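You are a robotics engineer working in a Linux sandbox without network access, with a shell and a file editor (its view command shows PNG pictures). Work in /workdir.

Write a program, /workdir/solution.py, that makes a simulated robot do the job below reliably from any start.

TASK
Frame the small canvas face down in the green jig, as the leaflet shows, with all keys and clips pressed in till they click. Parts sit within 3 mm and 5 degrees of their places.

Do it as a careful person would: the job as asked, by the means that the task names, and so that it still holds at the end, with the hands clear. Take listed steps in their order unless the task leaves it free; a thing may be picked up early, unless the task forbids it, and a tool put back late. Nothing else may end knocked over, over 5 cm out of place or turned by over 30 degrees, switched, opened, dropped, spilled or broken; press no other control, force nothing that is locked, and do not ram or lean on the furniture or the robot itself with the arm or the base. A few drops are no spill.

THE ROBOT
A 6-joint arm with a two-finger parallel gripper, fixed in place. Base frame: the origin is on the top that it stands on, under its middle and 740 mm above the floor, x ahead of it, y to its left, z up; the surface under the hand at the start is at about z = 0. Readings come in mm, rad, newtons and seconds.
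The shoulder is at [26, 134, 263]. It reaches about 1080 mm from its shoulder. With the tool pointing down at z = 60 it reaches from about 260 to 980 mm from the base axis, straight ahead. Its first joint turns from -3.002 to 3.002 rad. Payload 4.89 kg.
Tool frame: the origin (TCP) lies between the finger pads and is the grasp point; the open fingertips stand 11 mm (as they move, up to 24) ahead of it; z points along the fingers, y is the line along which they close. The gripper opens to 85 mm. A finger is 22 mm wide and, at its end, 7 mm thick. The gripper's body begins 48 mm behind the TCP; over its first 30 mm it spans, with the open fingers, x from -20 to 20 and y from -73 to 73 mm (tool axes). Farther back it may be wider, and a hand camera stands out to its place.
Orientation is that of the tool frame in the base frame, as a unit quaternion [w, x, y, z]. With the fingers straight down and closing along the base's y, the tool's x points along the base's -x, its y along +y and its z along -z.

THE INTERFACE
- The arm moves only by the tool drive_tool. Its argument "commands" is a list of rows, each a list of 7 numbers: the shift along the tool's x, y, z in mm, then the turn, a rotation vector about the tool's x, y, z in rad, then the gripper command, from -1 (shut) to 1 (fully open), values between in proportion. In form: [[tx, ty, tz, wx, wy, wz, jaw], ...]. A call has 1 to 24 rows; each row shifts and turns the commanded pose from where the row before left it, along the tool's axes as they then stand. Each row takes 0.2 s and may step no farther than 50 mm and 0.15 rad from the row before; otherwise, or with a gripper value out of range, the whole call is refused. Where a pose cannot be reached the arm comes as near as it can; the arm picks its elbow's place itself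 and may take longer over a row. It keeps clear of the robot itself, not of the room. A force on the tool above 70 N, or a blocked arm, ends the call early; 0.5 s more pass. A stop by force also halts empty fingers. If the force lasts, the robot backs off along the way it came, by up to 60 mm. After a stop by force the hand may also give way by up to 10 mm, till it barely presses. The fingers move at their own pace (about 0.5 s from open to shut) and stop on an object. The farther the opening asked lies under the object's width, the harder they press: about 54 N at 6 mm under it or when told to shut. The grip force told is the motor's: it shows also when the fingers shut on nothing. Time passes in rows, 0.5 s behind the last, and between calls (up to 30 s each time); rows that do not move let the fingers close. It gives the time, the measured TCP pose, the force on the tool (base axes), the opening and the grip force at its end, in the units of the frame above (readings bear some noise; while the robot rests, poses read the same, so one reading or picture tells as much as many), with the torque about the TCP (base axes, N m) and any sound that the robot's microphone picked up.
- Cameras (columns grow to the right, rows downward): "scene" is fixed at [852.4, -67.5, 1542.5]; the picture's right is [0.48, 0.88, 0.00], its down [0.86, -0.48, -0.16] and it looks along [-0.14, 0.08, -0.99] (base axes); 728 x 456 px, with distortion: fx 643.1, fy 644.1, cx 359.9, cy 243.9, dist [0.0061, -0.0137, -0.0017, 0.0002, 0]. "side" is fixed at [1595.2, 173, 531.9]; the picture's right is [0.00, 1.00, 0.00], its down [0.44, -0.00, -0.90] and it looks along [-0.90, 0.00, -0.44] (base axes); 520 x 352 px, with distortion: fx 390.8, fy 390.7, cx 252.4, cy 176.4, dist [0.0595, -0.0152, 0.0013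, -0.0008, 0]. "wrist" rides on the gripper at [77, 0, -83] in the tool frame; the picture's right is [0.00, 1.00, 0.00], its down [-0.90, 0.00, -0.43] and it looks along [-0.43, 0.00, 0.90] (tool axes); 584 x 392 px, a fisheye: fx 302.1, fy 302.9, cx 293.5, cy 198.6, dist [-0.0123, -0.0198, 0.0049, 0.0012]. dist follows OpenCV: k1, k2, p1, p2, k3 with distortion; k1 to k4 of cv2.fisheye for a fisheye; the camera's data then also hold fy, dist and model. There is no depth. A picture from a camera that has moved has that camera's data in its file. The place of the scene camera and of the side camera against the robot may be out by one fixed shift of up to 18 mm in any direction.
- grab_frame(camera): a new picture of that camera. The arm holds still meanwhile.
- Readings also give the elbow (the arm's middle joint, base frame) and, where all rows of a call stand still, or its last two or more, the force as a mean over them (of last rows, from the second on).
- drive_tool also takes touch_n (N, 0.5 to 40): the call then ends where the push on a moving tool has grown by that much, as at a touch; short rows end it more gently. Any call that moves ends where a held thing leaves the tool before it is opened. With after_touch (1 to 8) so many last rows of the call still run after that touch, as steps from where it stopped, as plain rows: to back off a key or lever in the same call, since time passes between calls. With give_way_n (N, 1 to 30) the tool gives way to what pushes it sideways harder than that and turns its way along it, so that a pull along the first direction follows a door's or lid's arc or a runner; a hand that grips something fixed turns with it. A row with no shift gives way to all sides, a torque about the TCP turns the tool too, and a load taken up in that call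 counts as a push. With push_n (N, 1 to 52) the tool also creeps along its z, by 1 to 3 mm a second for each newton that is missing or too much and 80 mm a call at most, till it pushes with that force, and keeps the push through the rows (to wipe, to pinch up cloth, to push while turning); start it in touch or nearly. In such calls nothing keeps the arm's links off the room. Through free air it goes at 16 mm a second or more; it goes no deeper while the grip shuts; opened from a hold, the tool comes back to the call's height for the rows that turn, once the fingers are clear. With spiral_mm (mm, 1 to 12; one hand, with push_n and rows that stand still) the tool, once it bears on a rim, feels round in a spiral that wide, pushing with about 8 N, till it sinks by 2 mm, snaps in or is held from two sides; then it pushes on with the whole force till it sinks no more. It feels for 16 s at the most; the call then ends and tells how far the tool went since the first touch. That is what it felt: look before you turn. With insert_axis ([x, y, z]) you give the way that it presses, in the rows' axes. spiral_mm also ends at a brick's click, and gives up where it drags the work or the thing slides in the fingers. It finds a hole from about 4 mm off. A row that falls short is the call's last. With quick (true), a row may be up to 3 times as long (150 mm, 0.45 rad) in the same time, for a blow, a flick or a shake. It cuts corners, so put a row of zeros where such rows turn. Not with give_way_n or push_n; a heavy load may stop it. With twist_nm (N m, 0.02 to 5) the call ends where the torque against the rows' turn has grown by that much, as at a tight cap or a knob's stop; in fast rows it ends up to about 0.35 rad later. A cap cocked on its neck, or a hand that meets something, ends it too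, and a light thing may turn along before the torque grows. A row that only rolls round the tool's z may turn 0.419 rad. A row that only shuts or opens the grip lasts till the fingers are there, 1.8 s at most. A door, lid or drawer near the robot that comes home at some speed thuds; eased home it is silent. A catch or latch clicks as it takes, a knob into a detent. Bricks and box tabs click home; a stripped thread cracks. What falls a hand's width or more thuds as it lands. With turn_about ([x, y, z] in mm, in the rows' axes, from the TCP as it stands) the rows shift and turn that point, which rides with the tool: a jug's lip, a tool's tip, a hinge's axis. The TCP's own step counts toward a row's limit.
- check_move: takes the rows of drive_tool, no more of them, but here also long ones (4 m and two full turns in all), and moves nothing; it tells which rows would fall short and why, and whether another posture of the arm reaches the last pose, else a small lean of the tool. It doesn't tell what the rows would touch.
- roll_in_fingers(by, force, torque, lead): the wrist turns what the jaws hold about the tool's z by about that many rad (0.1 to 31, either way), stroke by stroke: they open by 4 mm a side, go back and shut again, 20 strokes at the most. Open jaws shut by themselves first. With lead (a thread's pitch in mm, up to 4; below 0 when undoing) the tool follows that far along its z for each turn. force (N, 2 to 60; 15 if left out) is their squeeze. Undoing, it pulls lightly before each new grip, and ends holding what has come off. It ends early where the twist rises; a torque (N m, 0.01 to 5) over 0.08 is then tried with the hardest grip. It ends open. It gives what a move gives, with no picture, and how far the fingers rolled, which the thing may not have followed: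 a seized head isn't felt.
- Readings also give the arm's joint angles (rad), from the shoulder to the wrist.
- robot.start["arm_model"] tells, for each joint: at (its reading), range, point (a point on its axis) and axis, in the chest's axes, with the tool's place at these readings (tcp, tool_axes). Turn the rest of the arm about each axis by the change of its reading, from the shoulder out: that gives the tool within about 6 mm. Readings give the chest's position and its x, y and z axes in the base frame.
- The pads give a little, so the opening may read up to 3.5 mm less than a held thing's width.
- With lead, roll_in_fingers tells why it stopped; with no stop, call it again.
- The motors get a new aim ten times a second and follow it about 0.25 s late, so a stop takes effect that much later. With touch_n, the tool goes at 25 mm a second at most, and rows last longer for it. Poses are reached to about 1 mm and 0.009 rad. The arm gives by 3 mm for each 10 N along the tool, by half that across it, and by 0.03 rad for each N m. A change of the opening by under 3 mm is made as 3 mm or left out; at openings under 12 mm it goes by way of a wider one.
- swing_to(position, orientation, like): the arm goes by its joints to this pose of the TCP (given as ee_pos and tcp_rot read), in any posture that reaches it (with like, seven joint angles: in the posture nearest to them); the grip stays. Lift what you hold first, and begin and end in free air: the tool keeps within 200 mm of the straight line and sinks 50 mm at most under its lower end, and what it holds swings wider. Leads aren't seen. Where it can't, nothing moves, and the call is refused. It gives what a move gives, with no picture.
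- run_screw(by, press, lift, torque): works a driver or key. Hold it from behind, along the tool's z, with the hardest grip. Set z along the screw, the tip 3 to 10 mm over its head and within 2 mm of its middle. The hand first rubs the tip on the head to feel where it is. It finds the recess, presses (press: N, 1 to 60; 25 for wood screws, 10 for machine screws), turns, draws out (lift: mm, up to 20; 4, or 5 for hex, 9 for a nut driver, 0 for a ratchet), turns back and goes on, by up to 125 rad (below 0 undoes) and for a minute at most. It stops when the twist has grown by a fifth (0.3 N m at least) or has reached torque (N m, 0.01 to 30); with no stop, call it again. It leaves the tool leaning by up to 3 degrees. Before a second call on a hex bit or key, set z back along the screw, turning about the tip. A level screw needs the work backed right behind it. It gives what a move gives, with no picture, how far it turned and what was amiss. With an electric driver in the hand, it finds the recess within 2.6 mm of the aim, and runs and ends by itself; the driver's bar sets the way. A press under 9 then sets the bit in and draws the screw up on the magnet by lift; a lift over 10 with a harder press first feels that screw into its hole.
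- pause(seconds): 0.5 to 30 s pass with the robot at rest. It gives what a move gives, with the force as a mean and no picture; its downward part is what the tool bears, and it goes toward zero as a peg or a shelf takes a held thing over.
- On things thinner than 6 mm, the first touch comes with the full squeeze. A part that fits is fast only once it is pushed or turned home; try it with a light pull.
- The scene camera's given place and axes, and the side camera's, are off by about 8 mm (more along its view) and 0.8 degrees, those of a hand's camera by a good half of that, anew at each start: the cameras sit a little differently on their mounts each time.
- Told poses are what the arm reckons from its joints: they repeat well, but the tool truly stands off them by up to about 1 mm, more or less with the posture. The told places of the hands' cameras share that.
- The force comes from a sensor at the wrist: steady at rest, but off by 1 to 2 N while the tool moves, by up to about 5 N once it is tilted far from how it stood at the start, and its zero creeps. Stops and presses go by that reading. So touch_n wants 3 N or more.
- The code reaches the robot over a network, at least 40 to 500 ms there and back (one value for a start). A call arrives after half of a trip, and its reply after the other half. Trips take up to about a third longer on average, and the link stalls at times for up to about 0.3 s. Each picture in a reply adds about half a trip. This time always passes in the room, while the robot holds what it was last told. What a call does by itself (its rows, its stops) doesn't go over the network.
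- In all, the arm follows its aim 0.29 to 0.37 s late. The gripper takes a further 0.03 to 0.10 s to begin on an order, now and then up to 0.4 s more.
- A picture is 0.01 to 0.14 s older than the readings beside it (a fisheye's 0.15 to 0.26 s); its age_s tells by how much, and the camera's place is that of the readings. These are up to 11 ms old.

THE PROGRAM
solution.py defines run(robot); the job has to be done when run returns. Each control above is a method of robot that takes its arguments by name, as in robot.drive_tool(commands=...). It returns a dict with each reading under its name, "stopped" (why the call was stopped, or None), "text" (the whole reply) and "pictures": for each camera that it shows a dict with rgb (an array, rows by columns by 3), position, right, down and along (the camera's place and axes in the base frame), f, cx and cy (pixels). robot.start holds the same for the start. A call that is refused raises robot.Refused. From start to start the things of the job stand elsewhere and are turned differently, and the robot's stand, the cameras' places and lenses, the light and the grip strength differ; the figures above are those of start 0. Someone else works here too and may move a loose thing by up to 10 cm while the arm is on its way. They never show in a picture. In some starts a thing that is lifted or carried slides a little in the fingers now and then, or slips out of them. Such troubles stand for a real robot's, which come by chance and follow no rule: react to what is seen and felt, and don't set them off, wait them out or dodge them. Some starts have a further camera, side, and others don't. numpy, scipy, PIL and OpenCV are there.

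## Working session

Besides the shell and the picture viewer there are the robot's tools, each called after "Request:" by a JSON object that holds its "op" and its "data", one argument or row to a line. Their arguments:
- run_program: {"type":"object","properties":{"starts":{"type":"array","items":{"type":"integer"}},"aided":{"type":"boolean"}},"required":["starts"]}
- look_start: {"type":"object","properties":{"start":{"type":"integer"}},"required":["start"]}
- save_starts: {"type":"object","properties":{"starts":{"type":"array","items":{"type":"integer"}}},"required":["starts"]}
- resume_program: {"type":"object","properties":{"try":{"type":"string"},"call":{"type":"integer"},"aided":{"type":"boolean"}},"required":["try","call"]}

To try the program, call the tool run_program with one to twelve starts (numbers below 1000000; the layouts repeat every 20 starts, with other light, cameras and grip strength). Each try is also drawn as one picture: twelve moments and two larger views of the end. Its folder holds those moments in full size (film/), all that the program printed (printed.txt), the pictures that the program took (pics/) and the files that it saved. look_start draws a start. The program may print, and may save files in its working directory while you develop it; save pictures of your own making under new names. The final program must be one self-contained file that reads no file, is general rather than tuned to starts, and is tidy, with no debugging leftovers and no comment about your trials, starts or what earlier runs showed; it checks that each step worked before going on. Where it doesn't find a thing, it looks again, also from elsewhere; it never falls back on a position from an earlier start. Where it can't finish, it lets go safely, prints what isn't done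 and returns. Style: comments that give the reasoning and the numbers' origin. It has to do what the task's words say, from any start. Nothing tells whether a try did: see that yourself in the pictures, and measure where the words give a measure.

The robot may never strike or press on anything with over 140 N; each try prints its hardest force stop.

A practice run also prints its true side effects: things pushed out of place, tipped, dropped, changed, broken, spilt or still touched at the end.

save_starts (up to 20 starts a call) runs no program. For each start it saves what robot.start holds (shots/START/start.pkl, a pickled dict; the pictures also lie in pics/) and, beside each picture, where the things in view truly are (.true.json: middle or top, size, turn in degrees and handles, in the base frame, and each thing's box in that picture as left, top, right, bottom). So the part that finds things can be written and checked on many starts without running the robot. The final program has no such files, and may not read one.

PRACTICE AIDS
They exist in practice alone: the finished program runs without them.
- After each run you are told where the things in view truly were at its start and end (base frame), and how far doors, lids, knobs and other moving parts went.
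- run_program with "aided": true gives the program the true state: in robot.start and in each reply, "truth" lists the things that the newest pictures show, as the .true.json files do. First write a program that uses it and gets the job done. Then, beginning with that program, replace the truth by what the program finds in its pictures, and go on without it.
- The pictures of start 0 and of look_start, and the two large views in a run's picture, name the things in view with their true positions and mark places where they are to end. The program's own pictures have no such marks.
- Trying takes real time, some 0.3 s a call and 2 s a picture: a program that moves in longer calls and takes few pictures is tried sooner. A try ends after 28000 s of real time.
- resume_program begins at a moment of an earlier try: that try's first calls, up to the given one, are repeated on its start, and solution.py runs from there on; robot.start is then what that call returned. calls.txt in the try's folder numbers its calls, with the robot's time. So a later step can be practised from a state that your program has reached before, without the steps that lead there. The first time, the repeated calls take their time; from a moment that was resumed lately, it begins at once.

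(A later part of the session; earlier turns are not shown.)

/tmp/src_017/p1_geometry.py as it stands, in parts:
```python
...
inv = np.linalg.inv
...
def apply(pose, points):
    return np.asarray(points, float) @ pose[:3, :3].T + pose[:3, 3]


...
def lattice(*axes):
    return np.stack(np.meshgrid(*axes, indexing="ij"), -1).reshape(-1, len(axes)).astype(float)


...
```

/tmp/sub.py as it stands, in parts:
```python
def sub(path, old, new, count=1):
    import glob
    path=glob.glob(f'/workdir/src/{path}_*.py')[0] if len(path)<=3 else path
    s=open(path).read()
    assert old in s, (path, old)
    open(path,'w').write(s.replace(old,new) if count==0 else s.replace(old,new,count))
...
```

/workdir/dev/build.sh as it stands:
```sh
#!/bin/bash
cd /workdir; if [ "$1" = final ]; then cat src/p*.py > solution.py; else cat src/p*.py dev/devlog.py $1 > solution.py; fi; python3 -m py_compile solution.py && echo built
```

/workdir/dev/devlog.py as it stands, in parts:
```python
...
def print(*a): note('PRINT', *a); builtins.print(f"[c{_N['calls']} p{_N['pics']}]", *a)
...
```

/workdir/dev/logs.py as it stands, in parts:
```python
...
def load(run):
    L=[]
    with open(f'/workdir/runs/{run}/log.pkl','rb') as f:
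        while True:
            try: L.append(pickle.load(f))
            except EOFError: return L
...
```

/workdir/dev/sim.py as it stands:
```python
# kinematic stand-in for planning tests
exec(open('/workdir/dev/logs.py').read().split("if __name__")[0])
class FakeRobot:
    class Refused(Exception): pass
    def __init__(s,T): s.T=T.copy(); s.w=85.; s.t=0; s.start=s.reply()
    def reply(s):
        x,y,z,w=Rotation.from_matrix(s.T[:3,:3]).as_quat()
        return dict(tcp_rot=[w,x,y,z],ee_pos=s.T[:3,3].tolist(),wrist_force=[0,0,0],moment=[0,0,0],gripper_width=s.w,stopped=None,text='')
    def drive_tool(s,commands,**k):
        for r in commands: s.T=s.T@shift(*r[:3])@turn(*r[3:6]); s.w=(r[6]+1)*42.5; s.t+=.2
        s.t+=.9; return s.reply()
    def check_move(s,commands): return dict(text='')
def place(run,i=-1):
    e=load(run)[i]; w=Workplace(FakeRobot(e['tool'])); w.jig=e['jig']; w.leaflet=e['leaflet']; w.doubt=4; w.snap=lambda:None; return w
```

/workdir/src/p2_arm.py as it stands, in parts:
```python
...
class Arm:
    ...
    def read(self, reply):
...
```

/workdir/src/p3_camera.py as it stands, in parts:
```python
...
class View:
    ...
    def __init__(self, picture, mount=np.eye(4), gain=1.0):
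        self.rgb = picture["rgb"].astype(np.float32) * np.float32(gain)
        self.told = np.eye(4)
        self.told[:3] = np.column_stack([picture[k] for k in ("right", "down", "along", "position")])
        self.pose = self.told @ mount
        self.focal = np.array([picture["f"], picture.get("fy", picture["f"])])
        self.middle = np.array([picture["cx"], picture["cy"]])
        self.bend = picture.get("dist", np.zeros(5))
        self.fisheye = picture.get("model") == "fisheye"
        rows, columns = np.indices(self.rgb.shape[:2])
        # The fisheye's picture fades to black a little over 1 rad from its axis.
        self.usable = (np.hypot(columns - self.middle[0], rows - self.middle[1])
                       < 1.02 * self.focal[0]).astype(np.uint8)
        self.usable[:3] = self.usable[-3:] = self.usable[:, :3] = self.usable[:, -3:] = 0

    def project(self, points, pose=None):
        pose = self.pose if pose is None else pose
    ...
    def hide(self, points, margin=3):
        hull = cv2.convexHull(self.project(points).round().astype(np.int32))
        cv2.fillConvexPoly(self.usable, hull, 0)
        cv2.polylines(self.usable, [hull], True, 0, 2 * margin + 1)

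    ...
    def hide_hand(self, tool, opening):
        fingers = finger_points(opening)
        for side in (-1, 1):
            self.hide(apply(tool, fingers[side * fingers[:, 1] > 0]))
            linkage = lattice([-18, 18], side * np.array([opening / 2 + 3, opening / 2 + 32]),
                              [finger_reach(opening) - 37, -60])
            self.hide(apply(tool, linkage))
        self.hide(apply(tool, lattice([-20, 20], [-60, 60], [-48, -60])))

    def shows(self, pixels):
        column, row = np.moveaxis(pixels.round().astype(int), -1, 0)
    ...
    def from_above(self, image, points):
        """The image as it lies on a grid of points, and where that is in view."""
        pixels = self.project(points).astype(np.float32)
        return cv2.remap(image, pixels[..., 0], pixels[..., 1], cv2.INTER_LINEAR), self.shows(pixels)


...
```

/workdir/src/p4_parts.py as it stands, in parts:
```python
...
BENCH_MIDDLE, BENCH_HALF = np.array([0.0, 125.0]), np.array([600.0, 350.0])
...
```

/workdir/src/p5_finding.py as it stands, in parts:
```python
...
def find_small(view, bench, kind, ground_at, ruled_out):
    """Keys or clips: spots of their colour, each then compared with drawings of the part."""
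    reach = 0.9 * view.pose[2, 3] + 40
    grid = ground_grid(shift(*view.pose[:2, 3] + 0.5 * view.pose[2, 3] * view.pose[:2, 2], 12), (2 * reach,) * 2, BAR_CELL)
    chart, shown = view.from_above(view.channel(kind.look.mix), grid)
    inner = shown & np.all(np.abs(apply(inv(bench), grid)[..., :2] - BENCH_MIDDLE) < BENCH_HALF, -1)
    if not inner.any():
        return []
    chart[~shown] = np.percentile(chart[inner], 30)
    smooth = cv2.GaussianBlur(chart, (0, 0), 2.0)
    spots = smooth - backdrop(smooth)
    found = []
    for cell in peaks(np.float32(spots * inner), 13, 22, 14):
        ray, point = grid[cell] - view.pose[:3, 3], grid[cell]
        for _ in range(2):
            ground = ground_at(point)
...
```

```bash
cd /workdir; cat src/p9*; cat dev/devlog.py; cat dev/det.py
```

```text
# ----------------------------------------------------------------------------------------
# The job, in the leaflet's order: long mouldings, short ones, keys, canvas, clips
# ----------------------------------------------------------------------------------------

TRIES = 12  # for each part
FORCES = (8, 14, 20, 27, 35, 43, 50)  # N; push fits take up to 45


class Seat:
    """Where a part belongs, in the axes of the jig or of the frame."""

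    def __init__(self, kind, pose):
        self.kind, self.pose = kind, pose
        self.part, self.done, self.tries = None, False, 0

    def vacate(self):
        self.part.placed = False
        self.part.failures += 0.5
        self.part, self.done = None, False


def all_seats():
    x, y = (FRAME_LENGTH - MOULDING_WIDTH) / 2, (FRAME_WIDTH - MOULDING_WIDTH) / 2  # the middle lines
    sides = [turn(z=rad(angle)) @ shift(y=-off) for angle, off in ((180, y), (0, y), (90, x), (-90, x))]
    seats = [Seat(kind, raised(side, PLATE_TOP)) for kind, side in zip((LONG, LONG, SHORT, SHORT), sides)]
    seats += [Seat(KEYS, level((x * i, y * j, FRAME_TOP - KEY_HEIGHT / 2), -i * j * rad(45)))
              for i, j in ((1, 1), (-1, -1), (1, -1), (-1, 1))]
    seats += [Seat(PICTURE, shift(z=PLATE_TOP + LIP_HEIGHT))]
    return seats + [Seat(CLIPS, side @ level((0, HOLE_OFFSET, FRAME_TOP), rad(90))) for side in sides]


class Framer(Handler):
    def __init__(self, robot):
        super().__init__(robot)
        self.seats = all_seats()
        self.frame = None  # once laid, it has 0.8 mm of play each way in the jig

    def place_of(self, seat):
        return (self.jig if seat.kind in (LONG, SHORT) else self.frame) @ seat.pose

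    # ---- getting a part into the hand

    def goals(self, seat):
        """Where a part may be let go. Keys and canvas fit either way round, and a clip can be
        turned once it is in its hole. A key is held by its upper half, so it goes half in."""
        turns = {KEYS: (0, 180), PICTURE: (0, 180), CLIPS: sorted(range(-165, 181, 15), key=abs)}
        place = raised(self.place_of(seat), {KEYS: KEY_HEIGHT / 2 + 1, CLIPS: 1.5}.get(seat.kind, 0))
        return [place @ turn(z=rad(angle)) for angle in turns.get(seat.kind, [0])]

    def plan_fitting(self, part, seat, boxes):
        grasps = self.reachable(part, grasps_of(part, *FITTING_FACES[part.kind]), boxes)
        return self.plan(part, grasps, self.goals(seat), boxes)

    def seat_holds(self, pose, seat, boxes):
        """The holds that a part lying this way up offers and that have room at the seat."""
        grasps = grasps_of(Thing(seat.kind, pose, 1.0, None), *FITTING_FACES[seat.kind])
        return [g for g, gap in zip(grasps, self.hold_room(self.goals(seat), grasps, boxes).max(0)) if gap > LEAST_ROOM]

    def plan_two_goes(self, part, seat, boxes):
        """A plan to lay the part where it can then be taken as the seat needs it, even if it
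        comes to lie a little askew. Failing that, any open spot is a step forward."""
        def handy(spots):
            holds = self.seat_holds(spots[0], seat, boxes)
            turned = [[moved(turn(z=angle) @ spot, spot[:3, 3]) for spot in spots] for angle in (-0.12, 0.12)]
            room = np.min([self.hold_room(poses, holds, boxes).max(1, initial=0) for poses in turned], 0)
            return [spot for spot, gap in zip(spots, room) if gap > LEAST_ROOM]

        plan = self.plan_aside(part, boxes, pick=handy)
        if plan or not self.seat_is_open(part, seat, boxes):
            return plan
        return self.plan_aside(part, boxes, pick=lambda spots: [s for s in spots if distance(s, part.pose) > 50])

    def seat_is_open(self, part, seat, boxes):
        return bool(self.seat_holds(righted(part.pose, HANDY_WAYS_UP[part.kind][0]), seat, boxes))

    def frame_in_reach(self, boxes):
        """Whether an upright hand has room over each corner and side of the frame."""
        return all(self.room([hand_pose(apply(self.jig, (x, y, 95)), yaw) for yaw in np.radians(range(0, 360, 45))],
                             46, boxes, 5).max() > 5 for x, y in lattice([-138, 0, 138], [-108, 108]))

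    def make_way(self, part, seat):
        """Moves whatever keeps the hand from a part: a neighbour, else the leaflet."""
        def possible(boxes):
            return self.can_take(part, boxes) and self.seat_is_open(part, seat, boxes)

        around = [Box(pose, (-60, -60, -60), (60, 60, 60), 60) for pose in (part.pose, self.place_of(seat))]
        near = sorted((thing for thing in self.in_the_way(around) if thing is not part and thing.failures < 2),
                      key=lambda thing: min(box.gap(thing.points()).min() for box in part.boxes()))
        for thing in near:
            if possible(self.boxes(part, thing)) and self.plan_aside(thing, self.boxes(thing), around):
                return self.set_aside(thing, around)
        if possible(self.boxes(part, leaflet=False)):
            return self.shift_leaflet(self.leaflet_places(), lambda b: self.frame_in_reach(b) and possible(b), part)
        if near and possible(self.boxes(part, *near, leaflet=False)):
            return self.set_aside(near[0], around)
        part.failures += 1
        raise Failed(f"a {part.kind.name} cannot be taken where it lies")

    def fetch(self, seat):
        """Takes a part with a hold that suits the seat, and returns the pose it is to get."""
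        def promise(part):
            plan = self.plan_fitting(part, seat, self.boxes(part))
            return min(part.match, 0.8) + 0.02 * part.sure - 0.1 * part.failures + (0.03 * (1 + plan.worth) if plan else 0)

        for _ in range(5):
            self.search(seat.kind)
            room = [Box(self.place_of(seat), low, high, 5) for low, high in seat.kind.boxes]
            strays = sorted(self.in_the_way(room), key=lambda thing: thing.kind is seat.kind)
            if strays and strays[0].kind is not seat.kind:
                self.set_aside(strays[0])
                continue
            part = strays[0] if strays else max(self.loose(seat.kind), key=promise)
            self.inspect(part)
            plan = self.plan_fitting(part, seat, self.boxes(part))
            if plan:
                self.take(part, plan.grasp)
                return plan.goal
            plan = self.plan_two_goes(part, seat, self.boxes(part))
            if plan:
                self.take(part, plan.grasp)
                self.set_down(plan.goal)
            else:
                self.make_way(part, seat)
        raise Failed(f"no {seat.kind.name} could be taken as it is needed")

    # ---- putting parts in; each is true if the part is down in its place

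    def height_over(self, goal):
        return self.held_pose[2, 3] - goal[2, 3]

    def lay_moulding(self, goal):
        """The blocks leave 0.8 mm at each end, so the moulding is led along what is there."""
        def at(along, inward, up, tilt=0.0):
            return goal @ shift(along, inward, up) @ turn(y=rad(tilt))

        if any(seat.part and seat.kind is not self.held.kind for seat in self.seats[:4]):
            # Down to just over the blocks outside its place, in against the mitres, then down.
            self.bring(at(0, -3, 31))
            self.poise(at(0, -3, 28))
            if self.guide(at(0, -3, 13), 3, touch_n=4) and self.height_over(goal) > 16:
                return False
            self.guide(at(0, 0.8, 13), 1)
            self.guide(at(0, 0.8, 0), 2, touch_n=12)
            if self.height_over(goal) > 3:
                return False
            self.guide(at(0, 0, 0), 2)
        else:
            # One end dips in and bears on its block; then the other end clears the block there.
            self.bring(at(-5, 2, 35, 3.5))
            self.poise(at(-5, 2, 30, 3.5))
            if self.guide(at(-5, 2, 13, 3.5), 3, touch_n=4) and self.height_over(goal) > 16:
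                return False
            self.guide(at(1, 2, 13, 3.5), 1)
            self.guide(at(1.8, 2, 1), 2)
            if self.height_over(goal) > 3.5:
                return False
            self.guide(at(0, -1.2, 0.5), 1)
            self.guide(at(0, -0.5, 0), 1)
        return True

    def sink(self, goal, start, end, enough, force):
        """Lowers the held part from `start` to `end` mm over its goal. If it bears on a rim
        while more than `enough` too high, it feels round for the opening."""
        self.poise(raised(goal, start))
        self.guide(raised(goal, end), 1.5, touch_n=4)
        if self.height_over(goal) > enough:
            self.arm.push(force, spiral=4)
        self.feel_hold()
        return self.height_over(goal) <= enough

    def set_key(self, goal):
        """With the key 25 mm over the slot the camera sees both, so that its own error drops out."""
        self.bring(raised(goal, KEY_HEIGHT / 2 + 24))
        slot, share, _ = fit_outline(SLOT, raised(goal, -1), [self.snap()], (1, 1, 0, 0, 0, 0.01), (2.5, 2, 1.5))
        return self.sink(raised(slot, 1) if share > 0.5 else goal, KEY_HEIGHT / 2 + 6, 0.5, 4, 10)

    def lay_canvas(self, goal):
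        self.bring(raised(goal, CANVAS_HEIGHT + 10))
        return self.sink(goal, CANVAS_HEIGHT + 4, -1, 4, 8)

    def stand_clip(self, goal):
        self.bring(raised(goal, PIN_LENGTH + 14))
        return self.sink(goal, PIN_LENGTH + 5, 0.5, 4, 6)

    # ---- finishing and checking

    def check_frame(self, seat=None):
        """Looks whether each moulding that was laid lies in its place, and where the frame is."""
        self.arm.grip(85)
        view = self.look(apply(self.jig, (0, 0, FRAME_TOP)), 310)
        keyed = any(seat.part for seat in self.seats if seat.kind is KEYS)
        amiss = []
        for seat in [seat for seat in self.seats[:4] if seat.part and not keyed]:
            place = self.place_of(seat)
            pose, share, _ = fit_outline(seat.kind.look, place, [view], (2, 2, 0, 0, 0, 0.01), (4, 3, 2, 1.5))
            seat.part.pose = pose
            if share < 0.45 or distance(pose, place) > 2.5 or norm(turn_between(pose, place)) > rad(1):
                amiss.append(seat.kind.name)
                seat.vacate()
        self.update(view)
        if amiss:
            raise Failed(f"a {amiss[0]} does not lie in its place")
        if all(seat.part for seat in self.seats[:4]):
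            self.frame, _, _ = fit_outline(FRAME, self.jig, [view], (0.8, 0.8, 0, 0, 0, 0.004), (3, 2, 1.5))

    def press(self, top):
        """Presses on a point with the shut fingertips, harder step by step, till a click is
        heard. Returns whether it was, and how far above the point the fingertips ended."""
        arm = self.arm
        arm.grip(0)
        tools = np.array([hand_pose(top + finger_reach(0) * UP, yaw) for yaw in np.radians(range(0, 360, 15))])
        room = self.room(raised(tools, 3), 0, self.boxes())
        tool = tools[np.argmin([norm(turn_between(arm.aim, tool)) + 9 * (gap <= 0) for tool, gap in zip(tools, room)])]
        self.travel(raised(tool, 18))
        arm.settle(raised(tool, 18), 0.5)
        before = arm.clicks
        arm.nudge(-18 * UP, 2.5, touch_n=4)
        for force in FORCES:
            # What stands high is cocked or beside its place, and only gets a light push.
            if arm.clicks > before or force > 15 and arm.pose[2, 3] > tool[2, 3] + 4:
                break
            arm.push(force)
        height = arm.pose[2, 3] - tool[2, 3]
        arm.nudge((20 + GIVE * max(arm.force[2], 0)) * UP, 8)
        return arm.clicks > before, height

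    def press_key(self, seat):
        top = apply(self.place_of(seat), KEY_HEIGHT / 2 * UP)
        clicked, height = self.press(top)
        if clicked and height < 2:
            return
        self.arm.grip(85)
        view = self.look(top, 160)
        _, share, _ = fit_outline(KEY_FACE, self.place_of(seat), [view], (1, 1, 0, 0, 0, 0.02), (2.5, 2, 1.5))
        if share < 0.5 or height > 4:
            seat.vacate()
            self.update(view, [KEYS])
            raise Failed("a key is not in its slot")
        if height > 0.3:  # flush after the hardest push, it has clicked before or unheard
            raise Failed("a key did not click")

    def check_canvas(self, seat):
        self.arm.grip(85)
        place = self.place_of(seat)
        view = self.look(place[:3, 3], 300)
        pose, share, _ = fit_outline(CANVAS, place, [view], (2, 2, 3, 0.03, 0.03, 0.01), (4, 3, 2, 1.5))
        if share < 0.6 or distance(pose, place) > 3 or norm(turn_between(pose, place)) > rad(1.5):
            seat.vacate()
            self.update(view)
            raise Failed("the canvas does not lie in the frame")

    def turn_clip(self, seat, heading):
        """Takes the standing clip by its knob, the fingertips above its tab, and turns it."""
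        part, place, arm = seat.part, raised(self.place_of(seat), 1), self.arm
        part.pose = level(place[:3, 3], heading)
        grasps = [Grasp(hand_pose((3 + finger_reach(KNOB_WIDTH)) * UP, yaw), 26, KNOB_WIDTH, 1.0)
                  for yaw in np.radians(range(0, 360, 30))]
        plan = self.plan(part, self.reachable(part, grasps, self.boxes(part)), [place], self.boxes(part))
        if not plan:
            raise Failed("there is no room to turn a clip")
        arm.grip(plan.grasp.opening)
        self.travel(raised(part.pose @ plan.grasp.tool, self.hover_height(part, plan.grasp)))
        self.close_on(part, plan.grasp)
        try:
            arm.follow(glide(arm.aim, place @ inv(part.pose) @ arm.aim, finger_points(KNOB_WIDTH), 5, 0.12))
        finally:
            self.let_go()

    def press_clip(self, seat):
        """The tab is turned over the canvas first, for a clip that has clicked is fast."""
        place = self.place_of(seat)
        for _ in range(4):
            view = self.look(place[:3, 3], 150)
            heading, clearness = tab_heading(view, place[:3, 3])
            if clearness < 1.3:
                seat.vacate()
                self.update(view, [CLIPS])
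                raise Failed("a clip does not stand in its hole")
            if norm(turn_between(level(UP, heading), place)) < rad(2.5):
                break
            self.turn_clip(seat, heading)
        else:
            raise Failed("a clip's tab does not point inward")
        seat.part.pose = place
        clicked, height = self.press(place[:3, 3] + KNOB_TOP * UP)
        if not clicked and not -2 < height < 0:  # before the click it stands a millimetre higher
            raise Failed("a clip did not click")

    def fill(self, seat):
        put_in, finish = {LONG: (self.lay_moulding, self.check_frame), SHORT: (self.lay_moulding, self.check_frame),
                          KEYS: (self.set_key, self.press_key), PICTURE: (self.lay_canvas, self.check_canvas),
                          CLIPS: (self.stand_clip, self.press_clip)}[seat.kind]
        if not seat.part:
            if seat.kind is PICTURE:
                self.check_frame()  # the keys have drawn the frame together
            goal = self.fetch(seat)
            for _ in range(2):
                if put_in(goal):
                    break
                self.arm.nudge(15 * UP, 5)
            else:
                raise Failed(f"a {seat.kind.name} did not go into its place")
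            seat.part, self.held.placed = self.held, True
            self.let_go()
            seat.part.pose = goal if seat.kind is CLIPS else self.place_of(seat)
        finish(seat)
        seat.done = True

    # ---- the whole job

    def set_up(self):
        self.calibrate(self.get_bearings())
        self.leaflet_home = self.leaflet
        self.survey(RIGHT_SIDE)

    def free_shoulder(self):
        """The leaflet may stand so near the robot that the arm cannot swing to the mouldings."""
        hands = np.array([hand_pose(apply(self.jig, (x, y, 100)), 0) for x, y in ((-500, -80), (-400, 120))])
        needed = np.nanmin(posture(hands)[0][:, 0])
        if self.swing_range(self.boxes())[0] > needed:
            self.shift_leaflet(self.leaflet_places(), lambda b: self.swing_range(b)[0] < needed and self.frame_in_reach(b))

    def put_leaflet_back(self):
        if distance(self.leaflet, self.leaflet_home) > 15:
            self.shift_leaflet(self.leaflet_home[None], lambda boxes: True)

    def persist(self, step, tries):
        """Repeats a step till it works, with the hand made free between the tries."""
        trouble = None
        for _ in range(tries):
            try:
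                if trouble:
                    self.recover(trouble)
                return step()
            except Failed as failure:
                trouble = str(failure)
                print("trying again:", trouble)
        raise Failed(trouble)

    def next_part(self):
        seat = next(seat for seat in self.seats if not seat.done)
        seat.tries += 1
        if seat.tries <= TRIES:
            self.fill(seat)

    def assemble(self):
        self.persist(self.set_up, 3)
        self.persist(self.free_shoulder, 4)
        self.survey(LEFT_SIDE)
        while not all(seat.done for seat in self.seats):
            self.persist(self.next_part, TRIES)
            if any(seat.tries > TRIES for seat in self.seats):
                raise Failed("a part keeps coming out of its place")

    def withdraw(self):
        """Leaves the hand empty, open and well above the work."""
        arm = self.arm
        if self.held:
            try:
                self.recover("")
            except Failed:
                if self.held:  # straight down onto whatever is there, so that it does not fall
                    arm.nudge(-self.held_pose[2, 3] * UP, 3, touch_n=4)
                    self.let_go()
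        self.back_off()
        if self.leaflet_home is not None:
            try:
                self.persist(self.put_leaflet_back, 4)
            except Failed:
                print("not done: the leaflet is not back in its place")
            arm.grip(85)
            self.look(self.jig[:3, 3], 360)


def run(robot):
    framer = Framer(robot)
    try:
        framer.assemble()
    except Failed as trouble:
        print("giving up:", trouble)
    try:
        framer.withdraw()
    except Failed as trouble:
        print("the hand stays where it is:", trouble)
    missing = [seat.kind.name for seat in framer.seats if not seat.done]
    print("not done: " + ", ".join(missing) if missing else "the canvas is framed")


import pickle, time, inspect as _inspect, functools, builtins
np.set_printoptions(precision=2, suppress=True, linewidth=200)
_T = open('trace.txt', 'w'); _N = dict(pics=0, calls=0, t=0.0, depth=0)
def note(*a): builtins.print(f"{_N['calls']:4d} {_N['t']:6.0f} p{_N['pics']:<3d}" + ' ' * _N['depth'], *a, file=_T, flush=True)
def print(*a): note('PRINT', *a); builtins.print(f"[c{_N['calls']} p{_N['pics']}]", *a)
class _Robot:
    def __init__(s, r): s.r = r; s.start = r.start; s.Refused = r.Refused
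    def __getattr__(s, name):
        def call(**k):
            o = getattr(s.r, name)(**k); _N['calls'] += 1; _N['t'] = o.get('time_s', _N['t'])
            if name == 'drive_tool' and (o.get('stopped') or o.get('heard')):
                note('  >', o.get('heard') or '', (o.get('stopped') or '')[:75], np.array(o['ee_pos']), np.array(o['wrist_force']))
            if name == 'check_move' and 'short' in o['text']: note('  > check', o['text'][:150])
            return o
        return call
def snap(self):
    self.arm.rest(1)
    o = self.robot.grab_frame(camera="wrist"); pic = o["pictures"]["wrist"]
    view = View(pic, self.mount, self.gain); view.hide_hand(self.arm.pose, self.arm.width)
    view.truth = self.truth = o.get('truth'); view.index = _N['pics']; _N['pics'] += 1
    with open('log.pkl', 'ab') as f:
        pickle.dump(dict(pic=pic, tool=self.arm.pose, width=self.arm.width, mount=self.mount, balance=self.gain, truth=view.truth, jig=self.jig, leaflet=self.leaflet,
            by='<'.join(s.function for s in _inspect.stack(0)[1:9] if s.function != 'traced'), held=self.held and (self.held.kind.name, self.grasp), call=_N['calls'],
            frame=getattr(self, 'frame', None), home=self.leaflet_home, things=[(t.kind.name, t.pose, t.placed, t.match) for t in self.things]), f)
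    return view
Workplace.snap = snap
def _d(self, x):
    if isinstance(x, Thing): return f"<{x.kind.name} {apply(inv(self.jig), x.point).round()} m{x.match:.2f} f{x.failures}>"
    if isinstance(x, Seat): return f"<seat {x.kind.name} {x.pose[:2, 3].round()}>"
    if isinstance(x, Grasp): return f"<g o{x.opening} w{x.worth:.2f}>"
    if isinstance(x, np.ndarray) and x.shape == (4, 4): return f"{apply(inv(self.jig), x[:3, 3]).round(1)}/{math.degrees(yaw_of(inv(self.jig) @ x)):.1f}"
    if isinstance(x, (bool, float, np.bool_, str)): return str(x)[:6]
    if isinstance(x, tuple): return ' '.join(_d(self, y) for y in x)
    return ''
def trace(name):
    f = getattr(Framer, name)
    def traced(self, *a, **k):
        note(name, *[_d(self, x) for x in a]); _N['depth'] += 1
        try: r = f(self, *a, **k)
        finally: _N['depth'] -= 1
        if name in ('lay_moulding', 'sink', 'close_on', 'press'): note(' =', _d(self, r), _d(self, self.held_pose) if self.held else '', 'F', self.arm.force, 'M', self.arm.moment, 'w', self.arm.width)
        return r
    setattr(Framer, name, traced)
for _n in 'fill take close_on set_down set_aside make_way shift_leaflet slide_leaflet recover lay_moulding sink press turn_clip search_near drag'.split():
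    if hasattr(Framer, _n): trace(_n)
_fo, _fs, _th, _ch = fit_outline, fit_solid, tab_heading, Handler.bring
def _diff(a, b): d = inv(a) @ b; return np.r_[d[:3, 3], np.degrees(turn_between(np.eye(4), d))].round(1)
def fit_outline(o, pose, *a, **k):
    r = _fo(o, pose, *a, **k); by = _inspect.stack(0)[1].function
    if by not in ('find_large', 'find_jig'): note(' fit', by, f"{r[1]:.2f}", _diff(pose, r[0]))
    return r
def fit_solid(o, pose, *a, **k):
    r = _fs(o, pose, *a, **k); by = _inspect.stack(0)[1].function
    if by not in ('search_solid', '<listcomp>'): note(' fit', by, f"{r[1]:.2f}", _diff(pose, r[0]))
    return r
def tab_heading(view, hole):
    r = _th(view, hole); note(' tab', f"{math.degrees(r[0]):.1f} {r[1]:.2f}", [(t['centre'], t['yaw'] + 90, t['tilt']) for t in view.truth or [] if t['name'] == 'canvas clip' and norm(t['centre'] - hole) < 30]); return r
def bring(self, pose):
    _ch(self, pose); p = apply(self.held_pose, self.held.kind.middle)
    if 'truth' not in self.robot.start: return
    if self.held.kind.small: self.snap()
    for t in self.truth or []:
        if norm(t['centre'] - p) < 20: note(' held: truth - est', (t['centre'] - p).round(1), 'yaw', t['yaw'], round(math.degrees(yaw_of(self.held_pose)), 1), 'tilt', t['tilt'])
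Handler.bring = bring
_run = run
def run(robot):
    t = time.time(); c = time.process_time(); _run(_Robot(robot)); print(f"robot {_N['t']:.0f} s, real {time.time() - t:.0f} s, cpu {time.process_time() - c:.0f} s")
exec(open('dev/sim.py').read())
from multiprocessing import Pool
RUN={s:f'01{5+(s>7)}_start{s}' for s in range(20) if s!=11}
NAME={'long frame moulding':LONG,'short frame moulding':SHORT,'small canvas':PICTURE,'dovetail key':KEYS,'canvas clip':CLIPS,'clip holder':RACK}
def one(s):
    L=load(RUN[s]); w=place(RUN[s]); last=L[-1]; out=[]; ims=[]; t0=time.time()
    T={}
    for e in L:
        for t in e['truth']:
            if t['name'] in NAME and not any(norm(np.subtract(t['centre'],k))<15 for k in T): T[tuple(t['centre'])]=t
    for e in L:
        if not e['by'].startswith('look<run'): continue
        v=mkview(e,last); w.update(v,[LONG,SHORT,RACK,PICTURE,KEYS,CLIPS]); im=bgr(v)
        for th in w.things:
            if th.view is v: dots(im,v,apply(th.pose,th.kind.look.corners if th.kind.small else th.kind.look.points),(255,0,255))
        ims.append(label(im,s))
    sheet(ims,2,f'det{s}')
    used=set(); errs=[]
    for th in w.things:
        c=[k for k,t in T.items() if NAME[t['name']] is th.kind and norm(np.subtract(k[:2],th.point[:2]))<14]
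        if c: used.add(c[0]); (th.match<.9) and errs.append(f"{th.kind.name[0]}{th.match:.2f}/{norm(np.subtract(c[0][:2],th.point[:2])):.0f}"+('' if th.kind is not KEYS or th.pose[2,2]>.9 else '!')+('' if th.kind is not CLIPS or abs(th.pose[2,1])>.95 else '!'))
        else: th.match>.75 and out.append(f"FALSE {th.kind.name} {th.match:.2f} {apply(inv(w.jig),th.point).round()}")
        if hasattr(th,'colour'): open('/tmp/col.txt','a').write(f"{th.kind.name} {bool(c)} {th.match:.2f} {th.colour[0]} {th.colour[1]} {th.colour[2]}\n")
    out+=[f"MISS {t['name']} {apply(inv(w.jig),k).round()}" for k,t in T.items() if k not in used]
    return f"{s} ({time.time()-t0:.0f}s) "+' '.join(errs)+' | '+'; '.join(out)
if __name__=='__main__':
    cv2.setNumThreads(1)
    with Pool(2) as p: print('\n'.join(p.map(one,eval(sys.argv[1]) if len(sys.argv)>1 else list(RUN))))
```

```bash
cd /workdir; cat dev/sim.py; cat /tmp/d7.py; cat /tmp/sub.py; cat dev/plan.py; cat dev/logs.py
```

```text
# kinematic stand-in for planning tests
exec(open('/workdir/dev/logs.py').read().split("if __name__")[0])
class FakeRobot:
    class Refused(Exception): pass
    def __init__(s,T): s.T=T.copy(); s.w=85.; s.t=0; s.start=s.reply()
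    def reply(s):
        x,y,z,w=Rotation.from_matrix(s.T[:3,:3]).as_quat()
        return dict(tcp_rot=[w,x,y,z],ee_pos=s.T[:3,3].tolist(),wrist_force=[0,0,0],moment=[0,0,0],gripper_width=s.w,stopped=None,text='')
    def drive_tool(s,commands,**k):
        for r in commands: s.T=s.T@shift(*r[:3])@turn(*r[3:6]); s.w=(r[6]+1)*42.5; s.t+=.2
        s.t+=.9; return s.reply()
    def check_move(s,commands): return dict(text='')
def place(run,i=-1):
    e=load(run)[i]; w=Workplace(FakeRobot(e['tool'])); w.jig=e['jig']; w.leaflet=e['leaflet']; w.doubt=4; w.snap=lambda:None; return w
exec(open('dev/det.py').read().rsplit("if __name__",1)[0])
rows=[]
for s,kind,near in eval(sys.argv[1]):
    L=load(RUN[s]); w=place(RUN[s]); last=L[-1]; P=apply(w.jig,(*near,8)); c=[]
    for e in L:
        if not e['by'].startswith('look<run'): continue
        v=mkview(e,last)
        if v.shows(v.project(P)): c.append((norm((v.pose[:3,3]-P)[:2]),v))
    c.sort(key=lambda x:x[0])
    for d,v in c[:2]:
        raw=bgr(v); w.screen(v); pa=Patch(v,kind.look,P,45)
        m,pose=search_solid(kind.look,P*[1,1,0],v,kind.look.attitudes)[0]; col=Patch(v,kind.look,apply(pose,kind.middle),22).colour(pose)
        F=[(round(t.match,2),apply(inv(w.jig),t.point).round().tolist()) for t in find_small(v,w.jig,kind,w.ground_at,lambda *a:False) if norm(t.point-P)<30]
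        print(s,round(d),round(m,2),apply(inv(w.jig),apply(pose,kind.middle)).round(),col.round(),F)
        dots(raw,v,apply(pose,kind.look.corners),(255,0,255))
        a=cv2.getRectSubPix(raw,(pa.size,)*2,tuple(map(float,pa.origin+pa.size//2))); b=np.dstack([(pa.image*3).clip(0,255).astype(np.uint8)]*3); b[~pa.usable]=(90,0,0)
        rows+=[label(cv2.resize(x,(190,190),interpolation=cv2.INTER_CUBIC),s) for x in (a,b)]
sheet(rows,8)
def sub(path, old, new, count=1):
    import glob
    path=glob.glob(f'/workdir/src/{path}_*.py')[0] if len(path)<=3 else path
    s=open(path).read()
    assert old in s, (path, old)
    open(path,'w').write(s.replace(old,new) if count==0 else s.replace(old,new,count))
def between(path, a, b, new):
    import glob
    path=glob.glob(f'/workdir/src/{path}_*.py')[0] if len(path)<=3 else path
    s=open(path).read(); i=s.index(a); j=s.index(b,i+1) if b else len(s)
    open(path,'w').write(s[:i]+new+s[j:])
# the whole job with made-up senses: tests planning and travel only
exec(open('dev/sim.py').read())
from multiprocessing import Pool
import traceback, io, contextlib
LAY=pickle.load(open('dev/layouts.pkl','rb')); KIND={k.name:k for k in COUNT}
class Dry(Framer):
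    def set_up(s): s.leaflet_home=s.leaflet; s.survey(RIGHT_SIDE)
    def snap(s): return object()
    def update(s,view,kinds=None,focus=None):
        if focus: focus.view=view
    def bring(s,pose): s.travel(pose@s.grasp)
    def feel_hold(s): pass
    def take(s,part,grasp):
        s.arm.grip(grasp.opening); s.travel(raised(part.pose@grasp.tool,s.hover_height(part,grasp))); s.close_on(part,grasp)
        z=s.arm.pose[2,2]; print(f" [{part.kind.name[:2]} {'R' if not grasp.width else ''}{grasp.worth:.2f} {math.degrees(math.acos(min(1,-z))):.0f}",end='')
    def close_on(s,part,grasp):
        s.robot.stop=grasp.width or 15
        try: super().close_on(part,grasp)
        finally: s.robot.stop=0
    def set_down(s,goal): print(' aside',apply(inv(s.jig),s.held.pose[:3,3])[:2].round(),apply(inv(s.jig),goal[:3,3])[:2].round(),end=''); super().set_down(goal)
    def set_key(s,goal): s.bring(raised(goal,32)); return s.sink(goal,11,.5,4,10)
    def check_frame(s,seat=None): s.arm.grip(85); s.look(apply(s.jig,(0,0,36)),310); s.frame=s.jig
    def check_canvas(s,seat): s.arm.grip(85); s.look(apply(s.jig,(0,0,36)),300)
    def press(s,top): super().press(top); return True,0
    def press_clip(s,seat):
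        place=s.place_of(seat); s.look(place[:3,3],150); h=yaw_of(seat.part.pose)
        if norm(turn_between(level(UP,h),place))>.05: print(' turn',end=''); s.turn_clip(seat,h); s.look(place[:3,3],150)
        seat.part.pose=place; s.press(place[:3,3]+12*UP)
    def locate_leaflet(s):
        s.arm.grip(85); s.look(apply(s.leaflet@BOARD,(60,130,0)),330,slant=.7,toward=s.leaflet[:3,1])
    def slide_leaflet(s,stops):
        print(' LEAF',[(apply(inv(s.jig),p[:3,3])[:2].round().tolist(),round(math.degrees(yaw_of(inv(s.jig)@p)))) for p in [s.leaflet]+stops],end='')
        s.robot.leaf=True
        try: super().slide_leaflet(stops)
        finally: s.robot.leaf=False
class R2(FakeRobot):
    stop=0; leaf=False; calls=0
    def drive_tool(s,commands,**k):
        for r in commands:
            if norm(r[:3])>50 or norm(r[3:6])>.15: raise s.Refused(str(r))
        super().drive_tool(commands); s.w=max(s.w,s.stop or 3*s.leaf); s.calls+=1
        h=getattr(s,'f',None)
        if h and h.held and s.w<h.release-.1: s.w=s.hw
        else: s.hw=s.w
        return s.reply()
def one(n):
    l=LAY[n]; r=R2(l['tool']); f=Dry(r); r.f=f; f.jig=l['jig']; f.leaflet=l['leaflet']; f.doubt=4
    f.things=[Thing(KIND[k],p,.95,None) for k,p in l['things']]
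    out=io.StringIO(); t=time.time()
    with contextlib.redirect_stdout(out):
        try: f.assemble(); f.withdraw()
        except Failed as e:
            print('FAILED',e); pickle.dump(dict(things=[(t.kind.name,t.pose,t.placed) for t in f.things],leaflet=f.leaflet,aim=f.arm.aim),open(f'/tmp/fail{n}.pkl','wb'))
        except Exception: print(traceback.format_exc()[-900:])
    return f"== {n} cpu {time.time()-t:.0f} robot {r.t:.0f} calls {r.calls}:"+out.getvalue()
TRIES=2
if __name__=='__main__':
    cv2.setNumThreads(1)
    with Pool(2) as p:
        for x in p.imap(one,eval(sys.argv[1]) if len(sys.argv)>1 else list(LAY)): print(x[:1500],flush=True)
exec(open('/workdir/dev/lib.py').read())
import os
def load(run):
    L=[]
    with open(f'/workdir/runs/{run}/log.pkl','rb') as f:
        while True:
            try: L.append(pickle.load(f))
            except EOFError: return L
def mkview(e,last=None):
    last=last or e
    v=View(e['pic'],last['mount'],np.ravel(last['balance'])[-2:][0]); v.hide_hand(e['tool'],e['width']); v.truth=e['truth']; v.e=e; return v
def bgr(v): return v.rgb.clip(0,255).astype(np.uint8)[...,::-1].copy()
def dots(im,v,P,c):
    for p in v.project(np.asarray(P)): cv2.circle(im,tuple(int(x) for x in p.round()),0,c,1)
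def sheet(ims,cols,name='a',scale=1):
    ims=list(ims)
    while len(ims)%cols: ims.append(np.zeros_like(ims[0]))
    m=np.vstack([np.hstack(ims[k:k+cols]) for k in range(0,len(ims),cols)])
    cv2.imwrite(f'/workdir/view/{name}.jpg',cv2.resize(m,None,fx=scale,fy=scale,interpolation=cv2.INTER_AREA if scale<1 else cv2.INTER_CUBIC),[1,90])
def label(im,t): cv2.putText(im,str(t),(5,20),0,0.6,(0,255,255),2); return im
if __name__=='__main__' and len(sys.argv)>1 and sys.argv[0].endswith('logs.py'):
    L=load(sys.argv[1]); idx=eval(sys.argv[2]) if len(sys.argv)>2 else range(len(L))
    sheet([label(bgr(mkview(L[i])),f"{i} {L[i]['by'][:40]}") for i in idx],int(sys.argv[3]) if len(sys.argv)>3 else 4,scale=float(sys.argv[4]) if len(sys.argv)>4 else .7)
```

```bash
cd /workdir; export OMP_NUM_THREADS=1 OPENBLAS_NUM_THREADS=1; cat > /tmp/e4.py <<'EOF'
exec(open('/tmp/sub.py').read())
sub('p3','''        self.usable[:3] = self.usable[-3:] = self.usable[:, :3] = self.usable[:, -3:] = 0
''','''        self.usable[:3] = self.usable[-3:] = self.usable[:, :3] = self.usable[:, -3:] = 0
        self.field = self.usable  # what the hand leaves in view
''')
sub('p3','''        self.hide(apply(tool, lattice([-20, 20], [-60, 60], [-48, -60])))
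''','''        self.hide(apply(tool, lattice([-20, 20], [-60, 60], [-48, -60])))
        self.field = self.usable.copy()
''')
sub('p5','''    inner = shown & np.all(np.abs(apply(inv(bench), grid)[..., :2] - BENCH_MIDDLE) < BENCH_HALF, -1)
    if not inner.any():
''','''    # Cut off by the hand or the picture's edge, the end of a block looks like a small part.
    inner = shown & (cv2.erode(view.from_above(view.field, grid)[0], np.ones((19, 19))) > 0)
    inner &= np.all(np.abs(apply(inv(bench), grid)[..., :2] - BENCH_MIDDLE) < BENCH_HALF, -1)
    if not inner.any():
''')
EOF
python3 /tmp/e4.py; dev/build.sh; python3 dev/det.py
```

```text
built
0 (11s)  | MISS long frame moulding [-242.   50.   12.]; MISS short frame moulding [-384.   39.   12.]; MISS long frame moulding [-322.  -24.   12.]; MISS short frame moulding [-494.  -26.   12.]
1 (10s) s0.87/2 l0.83/2 | MISS short frame moulding [-483.  -30.   12.]
2 (12s)  | MISS short frame moulding [-402.    8.   12.]; MISS long frame moulding [-315.   48.   12.]; MISS short frame moulding [-499.  -60.   12.]
3 (8s)  | MISS long frame moulding [-222.   -5.   12.]; MISS short frame moulding [-400.  -55.   12.]; MISS long frame moulding [-319.   19.   12.]; MISS short frame moulding [-509.  -41.   12.]; MISS canvas clip [173. 324.   7.]
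4 (11s)  | MISS long frame moulding [-219.   64.   12.]; MISS short frame moulding [-393.   33.   12.]; MISS long frame moulding [-307.   43.   12.]; MISS short frame moulding [-508.  -58.   12.]
5 (12s) s0.87/1 l0.85/1 | MISS short frame moulding [-509.   31.   12.]
6 (10s) c0.88/1 s0.87/1 l0.85/1 | 
7 (11s) s0.87/0 l0.85/1 | MISS short frame moulding [-504.  -34.   12.]
8 (10s) l0.86/0 | 
9 (13s) l0.83/1 | MISS short frame moulding [-457.  -47.   12.]
10 (11s) l0.85/1 | MISS long frame moulding [-70. 203.  12.]; MISS short frame moulding [-478.  -35.   12.]
12 (9s) l0.86/1 | MISS canvas clip [187.  78.   9.]
13 (10s) l0.85/1 s0.81/1 | MISS short frame moulding [-492.  -30.   12.]
14 (9s)  | MISS short frame moulding [-477.  -60.   12.]
15 (9s) c0.87/1 l0.77/1 | 
16 (9s) c0.83/11! s0.87/0 l0.85/1 | MISS short frame moulding [-511.  -25.   12.]
17 (12s) c0.88/2 l0.88/1 | FALSE clip 0.89 [-117.  137.   28.]
18 (9s) l0.82/1 | FALSE key 0.79 [194. 284.  10.]; FALSE key 0.93 [-229.  192.    7.]; MISS dovetail key [174. 282.   8.]
19 (10s) l0.83/2 | MISS short frame moulding [-510.  -51.   12.]
```

```bash
cd /workdir; export OMP_NUM_THREADS=1 OPENBLAS_NUM_THREADS=1; python3 /tmp/d7.py "[(12,CLIPS,(187,78)),(17,CLIPS,(-117,137)),(18,KEYS,(174,282)),(16,CLIPS,(187,78)),(3,CLIPS,(173,324)),(18,KEYS,(-229,192))]"; python3 - <<'EOF'
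import pickle,numpy as np
exec(open('dev/sim.py').read())
for s in (10,12,16):
    L=load(f'016_start{s}'); e=L[-1]
    T={}
    for x in L:
        for t in x['truth']:
            if t['name'] in('canvas clip','long frame moulding'): T[tuple(np.round(apply(inv(e['jig']),t['centre']),-1))]=(t['name'],t.get('tilt'))
    print(s,T)
EOF
```

```text
12 108 0.77 [188.  76.   7.] [120.  86.  33.] []
17 238 0.91 [-114.  134.   11.] [168. 128.  99.] [(np.float64(0.89), [-117.0, 137.0, 28.0])]
18 134 0.12 [185. 284.   8.] [149. 139. 134.] []
18 210 0.73 [187. 283.   8.] [155. 144. 139.] [(np.float64(0.79), [194.0, 284.0, 10.0])]
16 105 0.53 [171.  89.  16.] [203. 163. 129.] []
16 227 0.94 [171.  92.   7.] [171. 130.  94.] []
3 173 0.88 [169. 324.  12.] [149. 122.  85.] []
3 213 0.67 [172. 325.   7.] [82. 62. 36.] []
18 102 0.97 [-229.  192.    7.] [145. 133. 128.] [(np.float64(0.93), [-229.0, 192.0, 7.0])]
18 354 0.61 [-209.  182.    8.] [128. 102.  88.] []
10 {(np.float64(-70.0), np.float64(200.0), np.float64(10.0)): ('long frame moulding', 0), (np.float64(-290.0), np.float64(60.0), np.float64(10.0)): ('long frame moulding', 0), (np.float64(540.0), np.float64(110.0), np.float64(10.0)): ('canvas clip', 90), (np.float64(450.0), np.float64(250.0), np.float64(10.0)): ('canvas clip', 90), (np.float64(260.0), np.float64(100.0), np.float64(10.0)): ('canvas clip', 90), (np.float64(330.0), np.float64(90.0), np.float64(10.0)): ('canvas clip', 90)}
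12 {(np.float64(-240.0), np.float64(-10.0), np.float64(10.0)): ('long frame moulding', 0), (np.float64(-310.0), np.float64(20.0), np.float64(10.0)): ('long frame moulding', 0), (np.float64(40.0), np.float64(220.0), np.float64(10.0)): ('canvas clip', 90), (np.float64(490.0), np.float64(290.0), np.float64(10.0)): ('canvas clip', 90), (np.float64(190.0), np.float64(80.0), np.float64(10.0)): ('canvas clip', 123), (np.float64(290.0), np.float64(320.0), np.float64(10.0)): ('canvas clip', 90)}
16 {(np.float64(-250.0), np.float64(-30.0), np.float64(10.0)): ('long frame moulding', 0), (np.float64(-320.0), np.float64(10.0), np.float64(10.0)): ('long frame moulding', 0), (np.float64(220.0), np.float64(220.0), np.float64(10.0)): ('canvas clip', 90), (np.float64(190.0), np.float64(-30.0), np.float64(10.0)): ('canvas clip', 122), (np.float64(270.0), np.float64(310.0), np.float64(10.0)): ('canvas clip', 90), (np.float64(340.0), np.float64(90.0), np.float64(10.0)): ('canvas clip', 90)}
```

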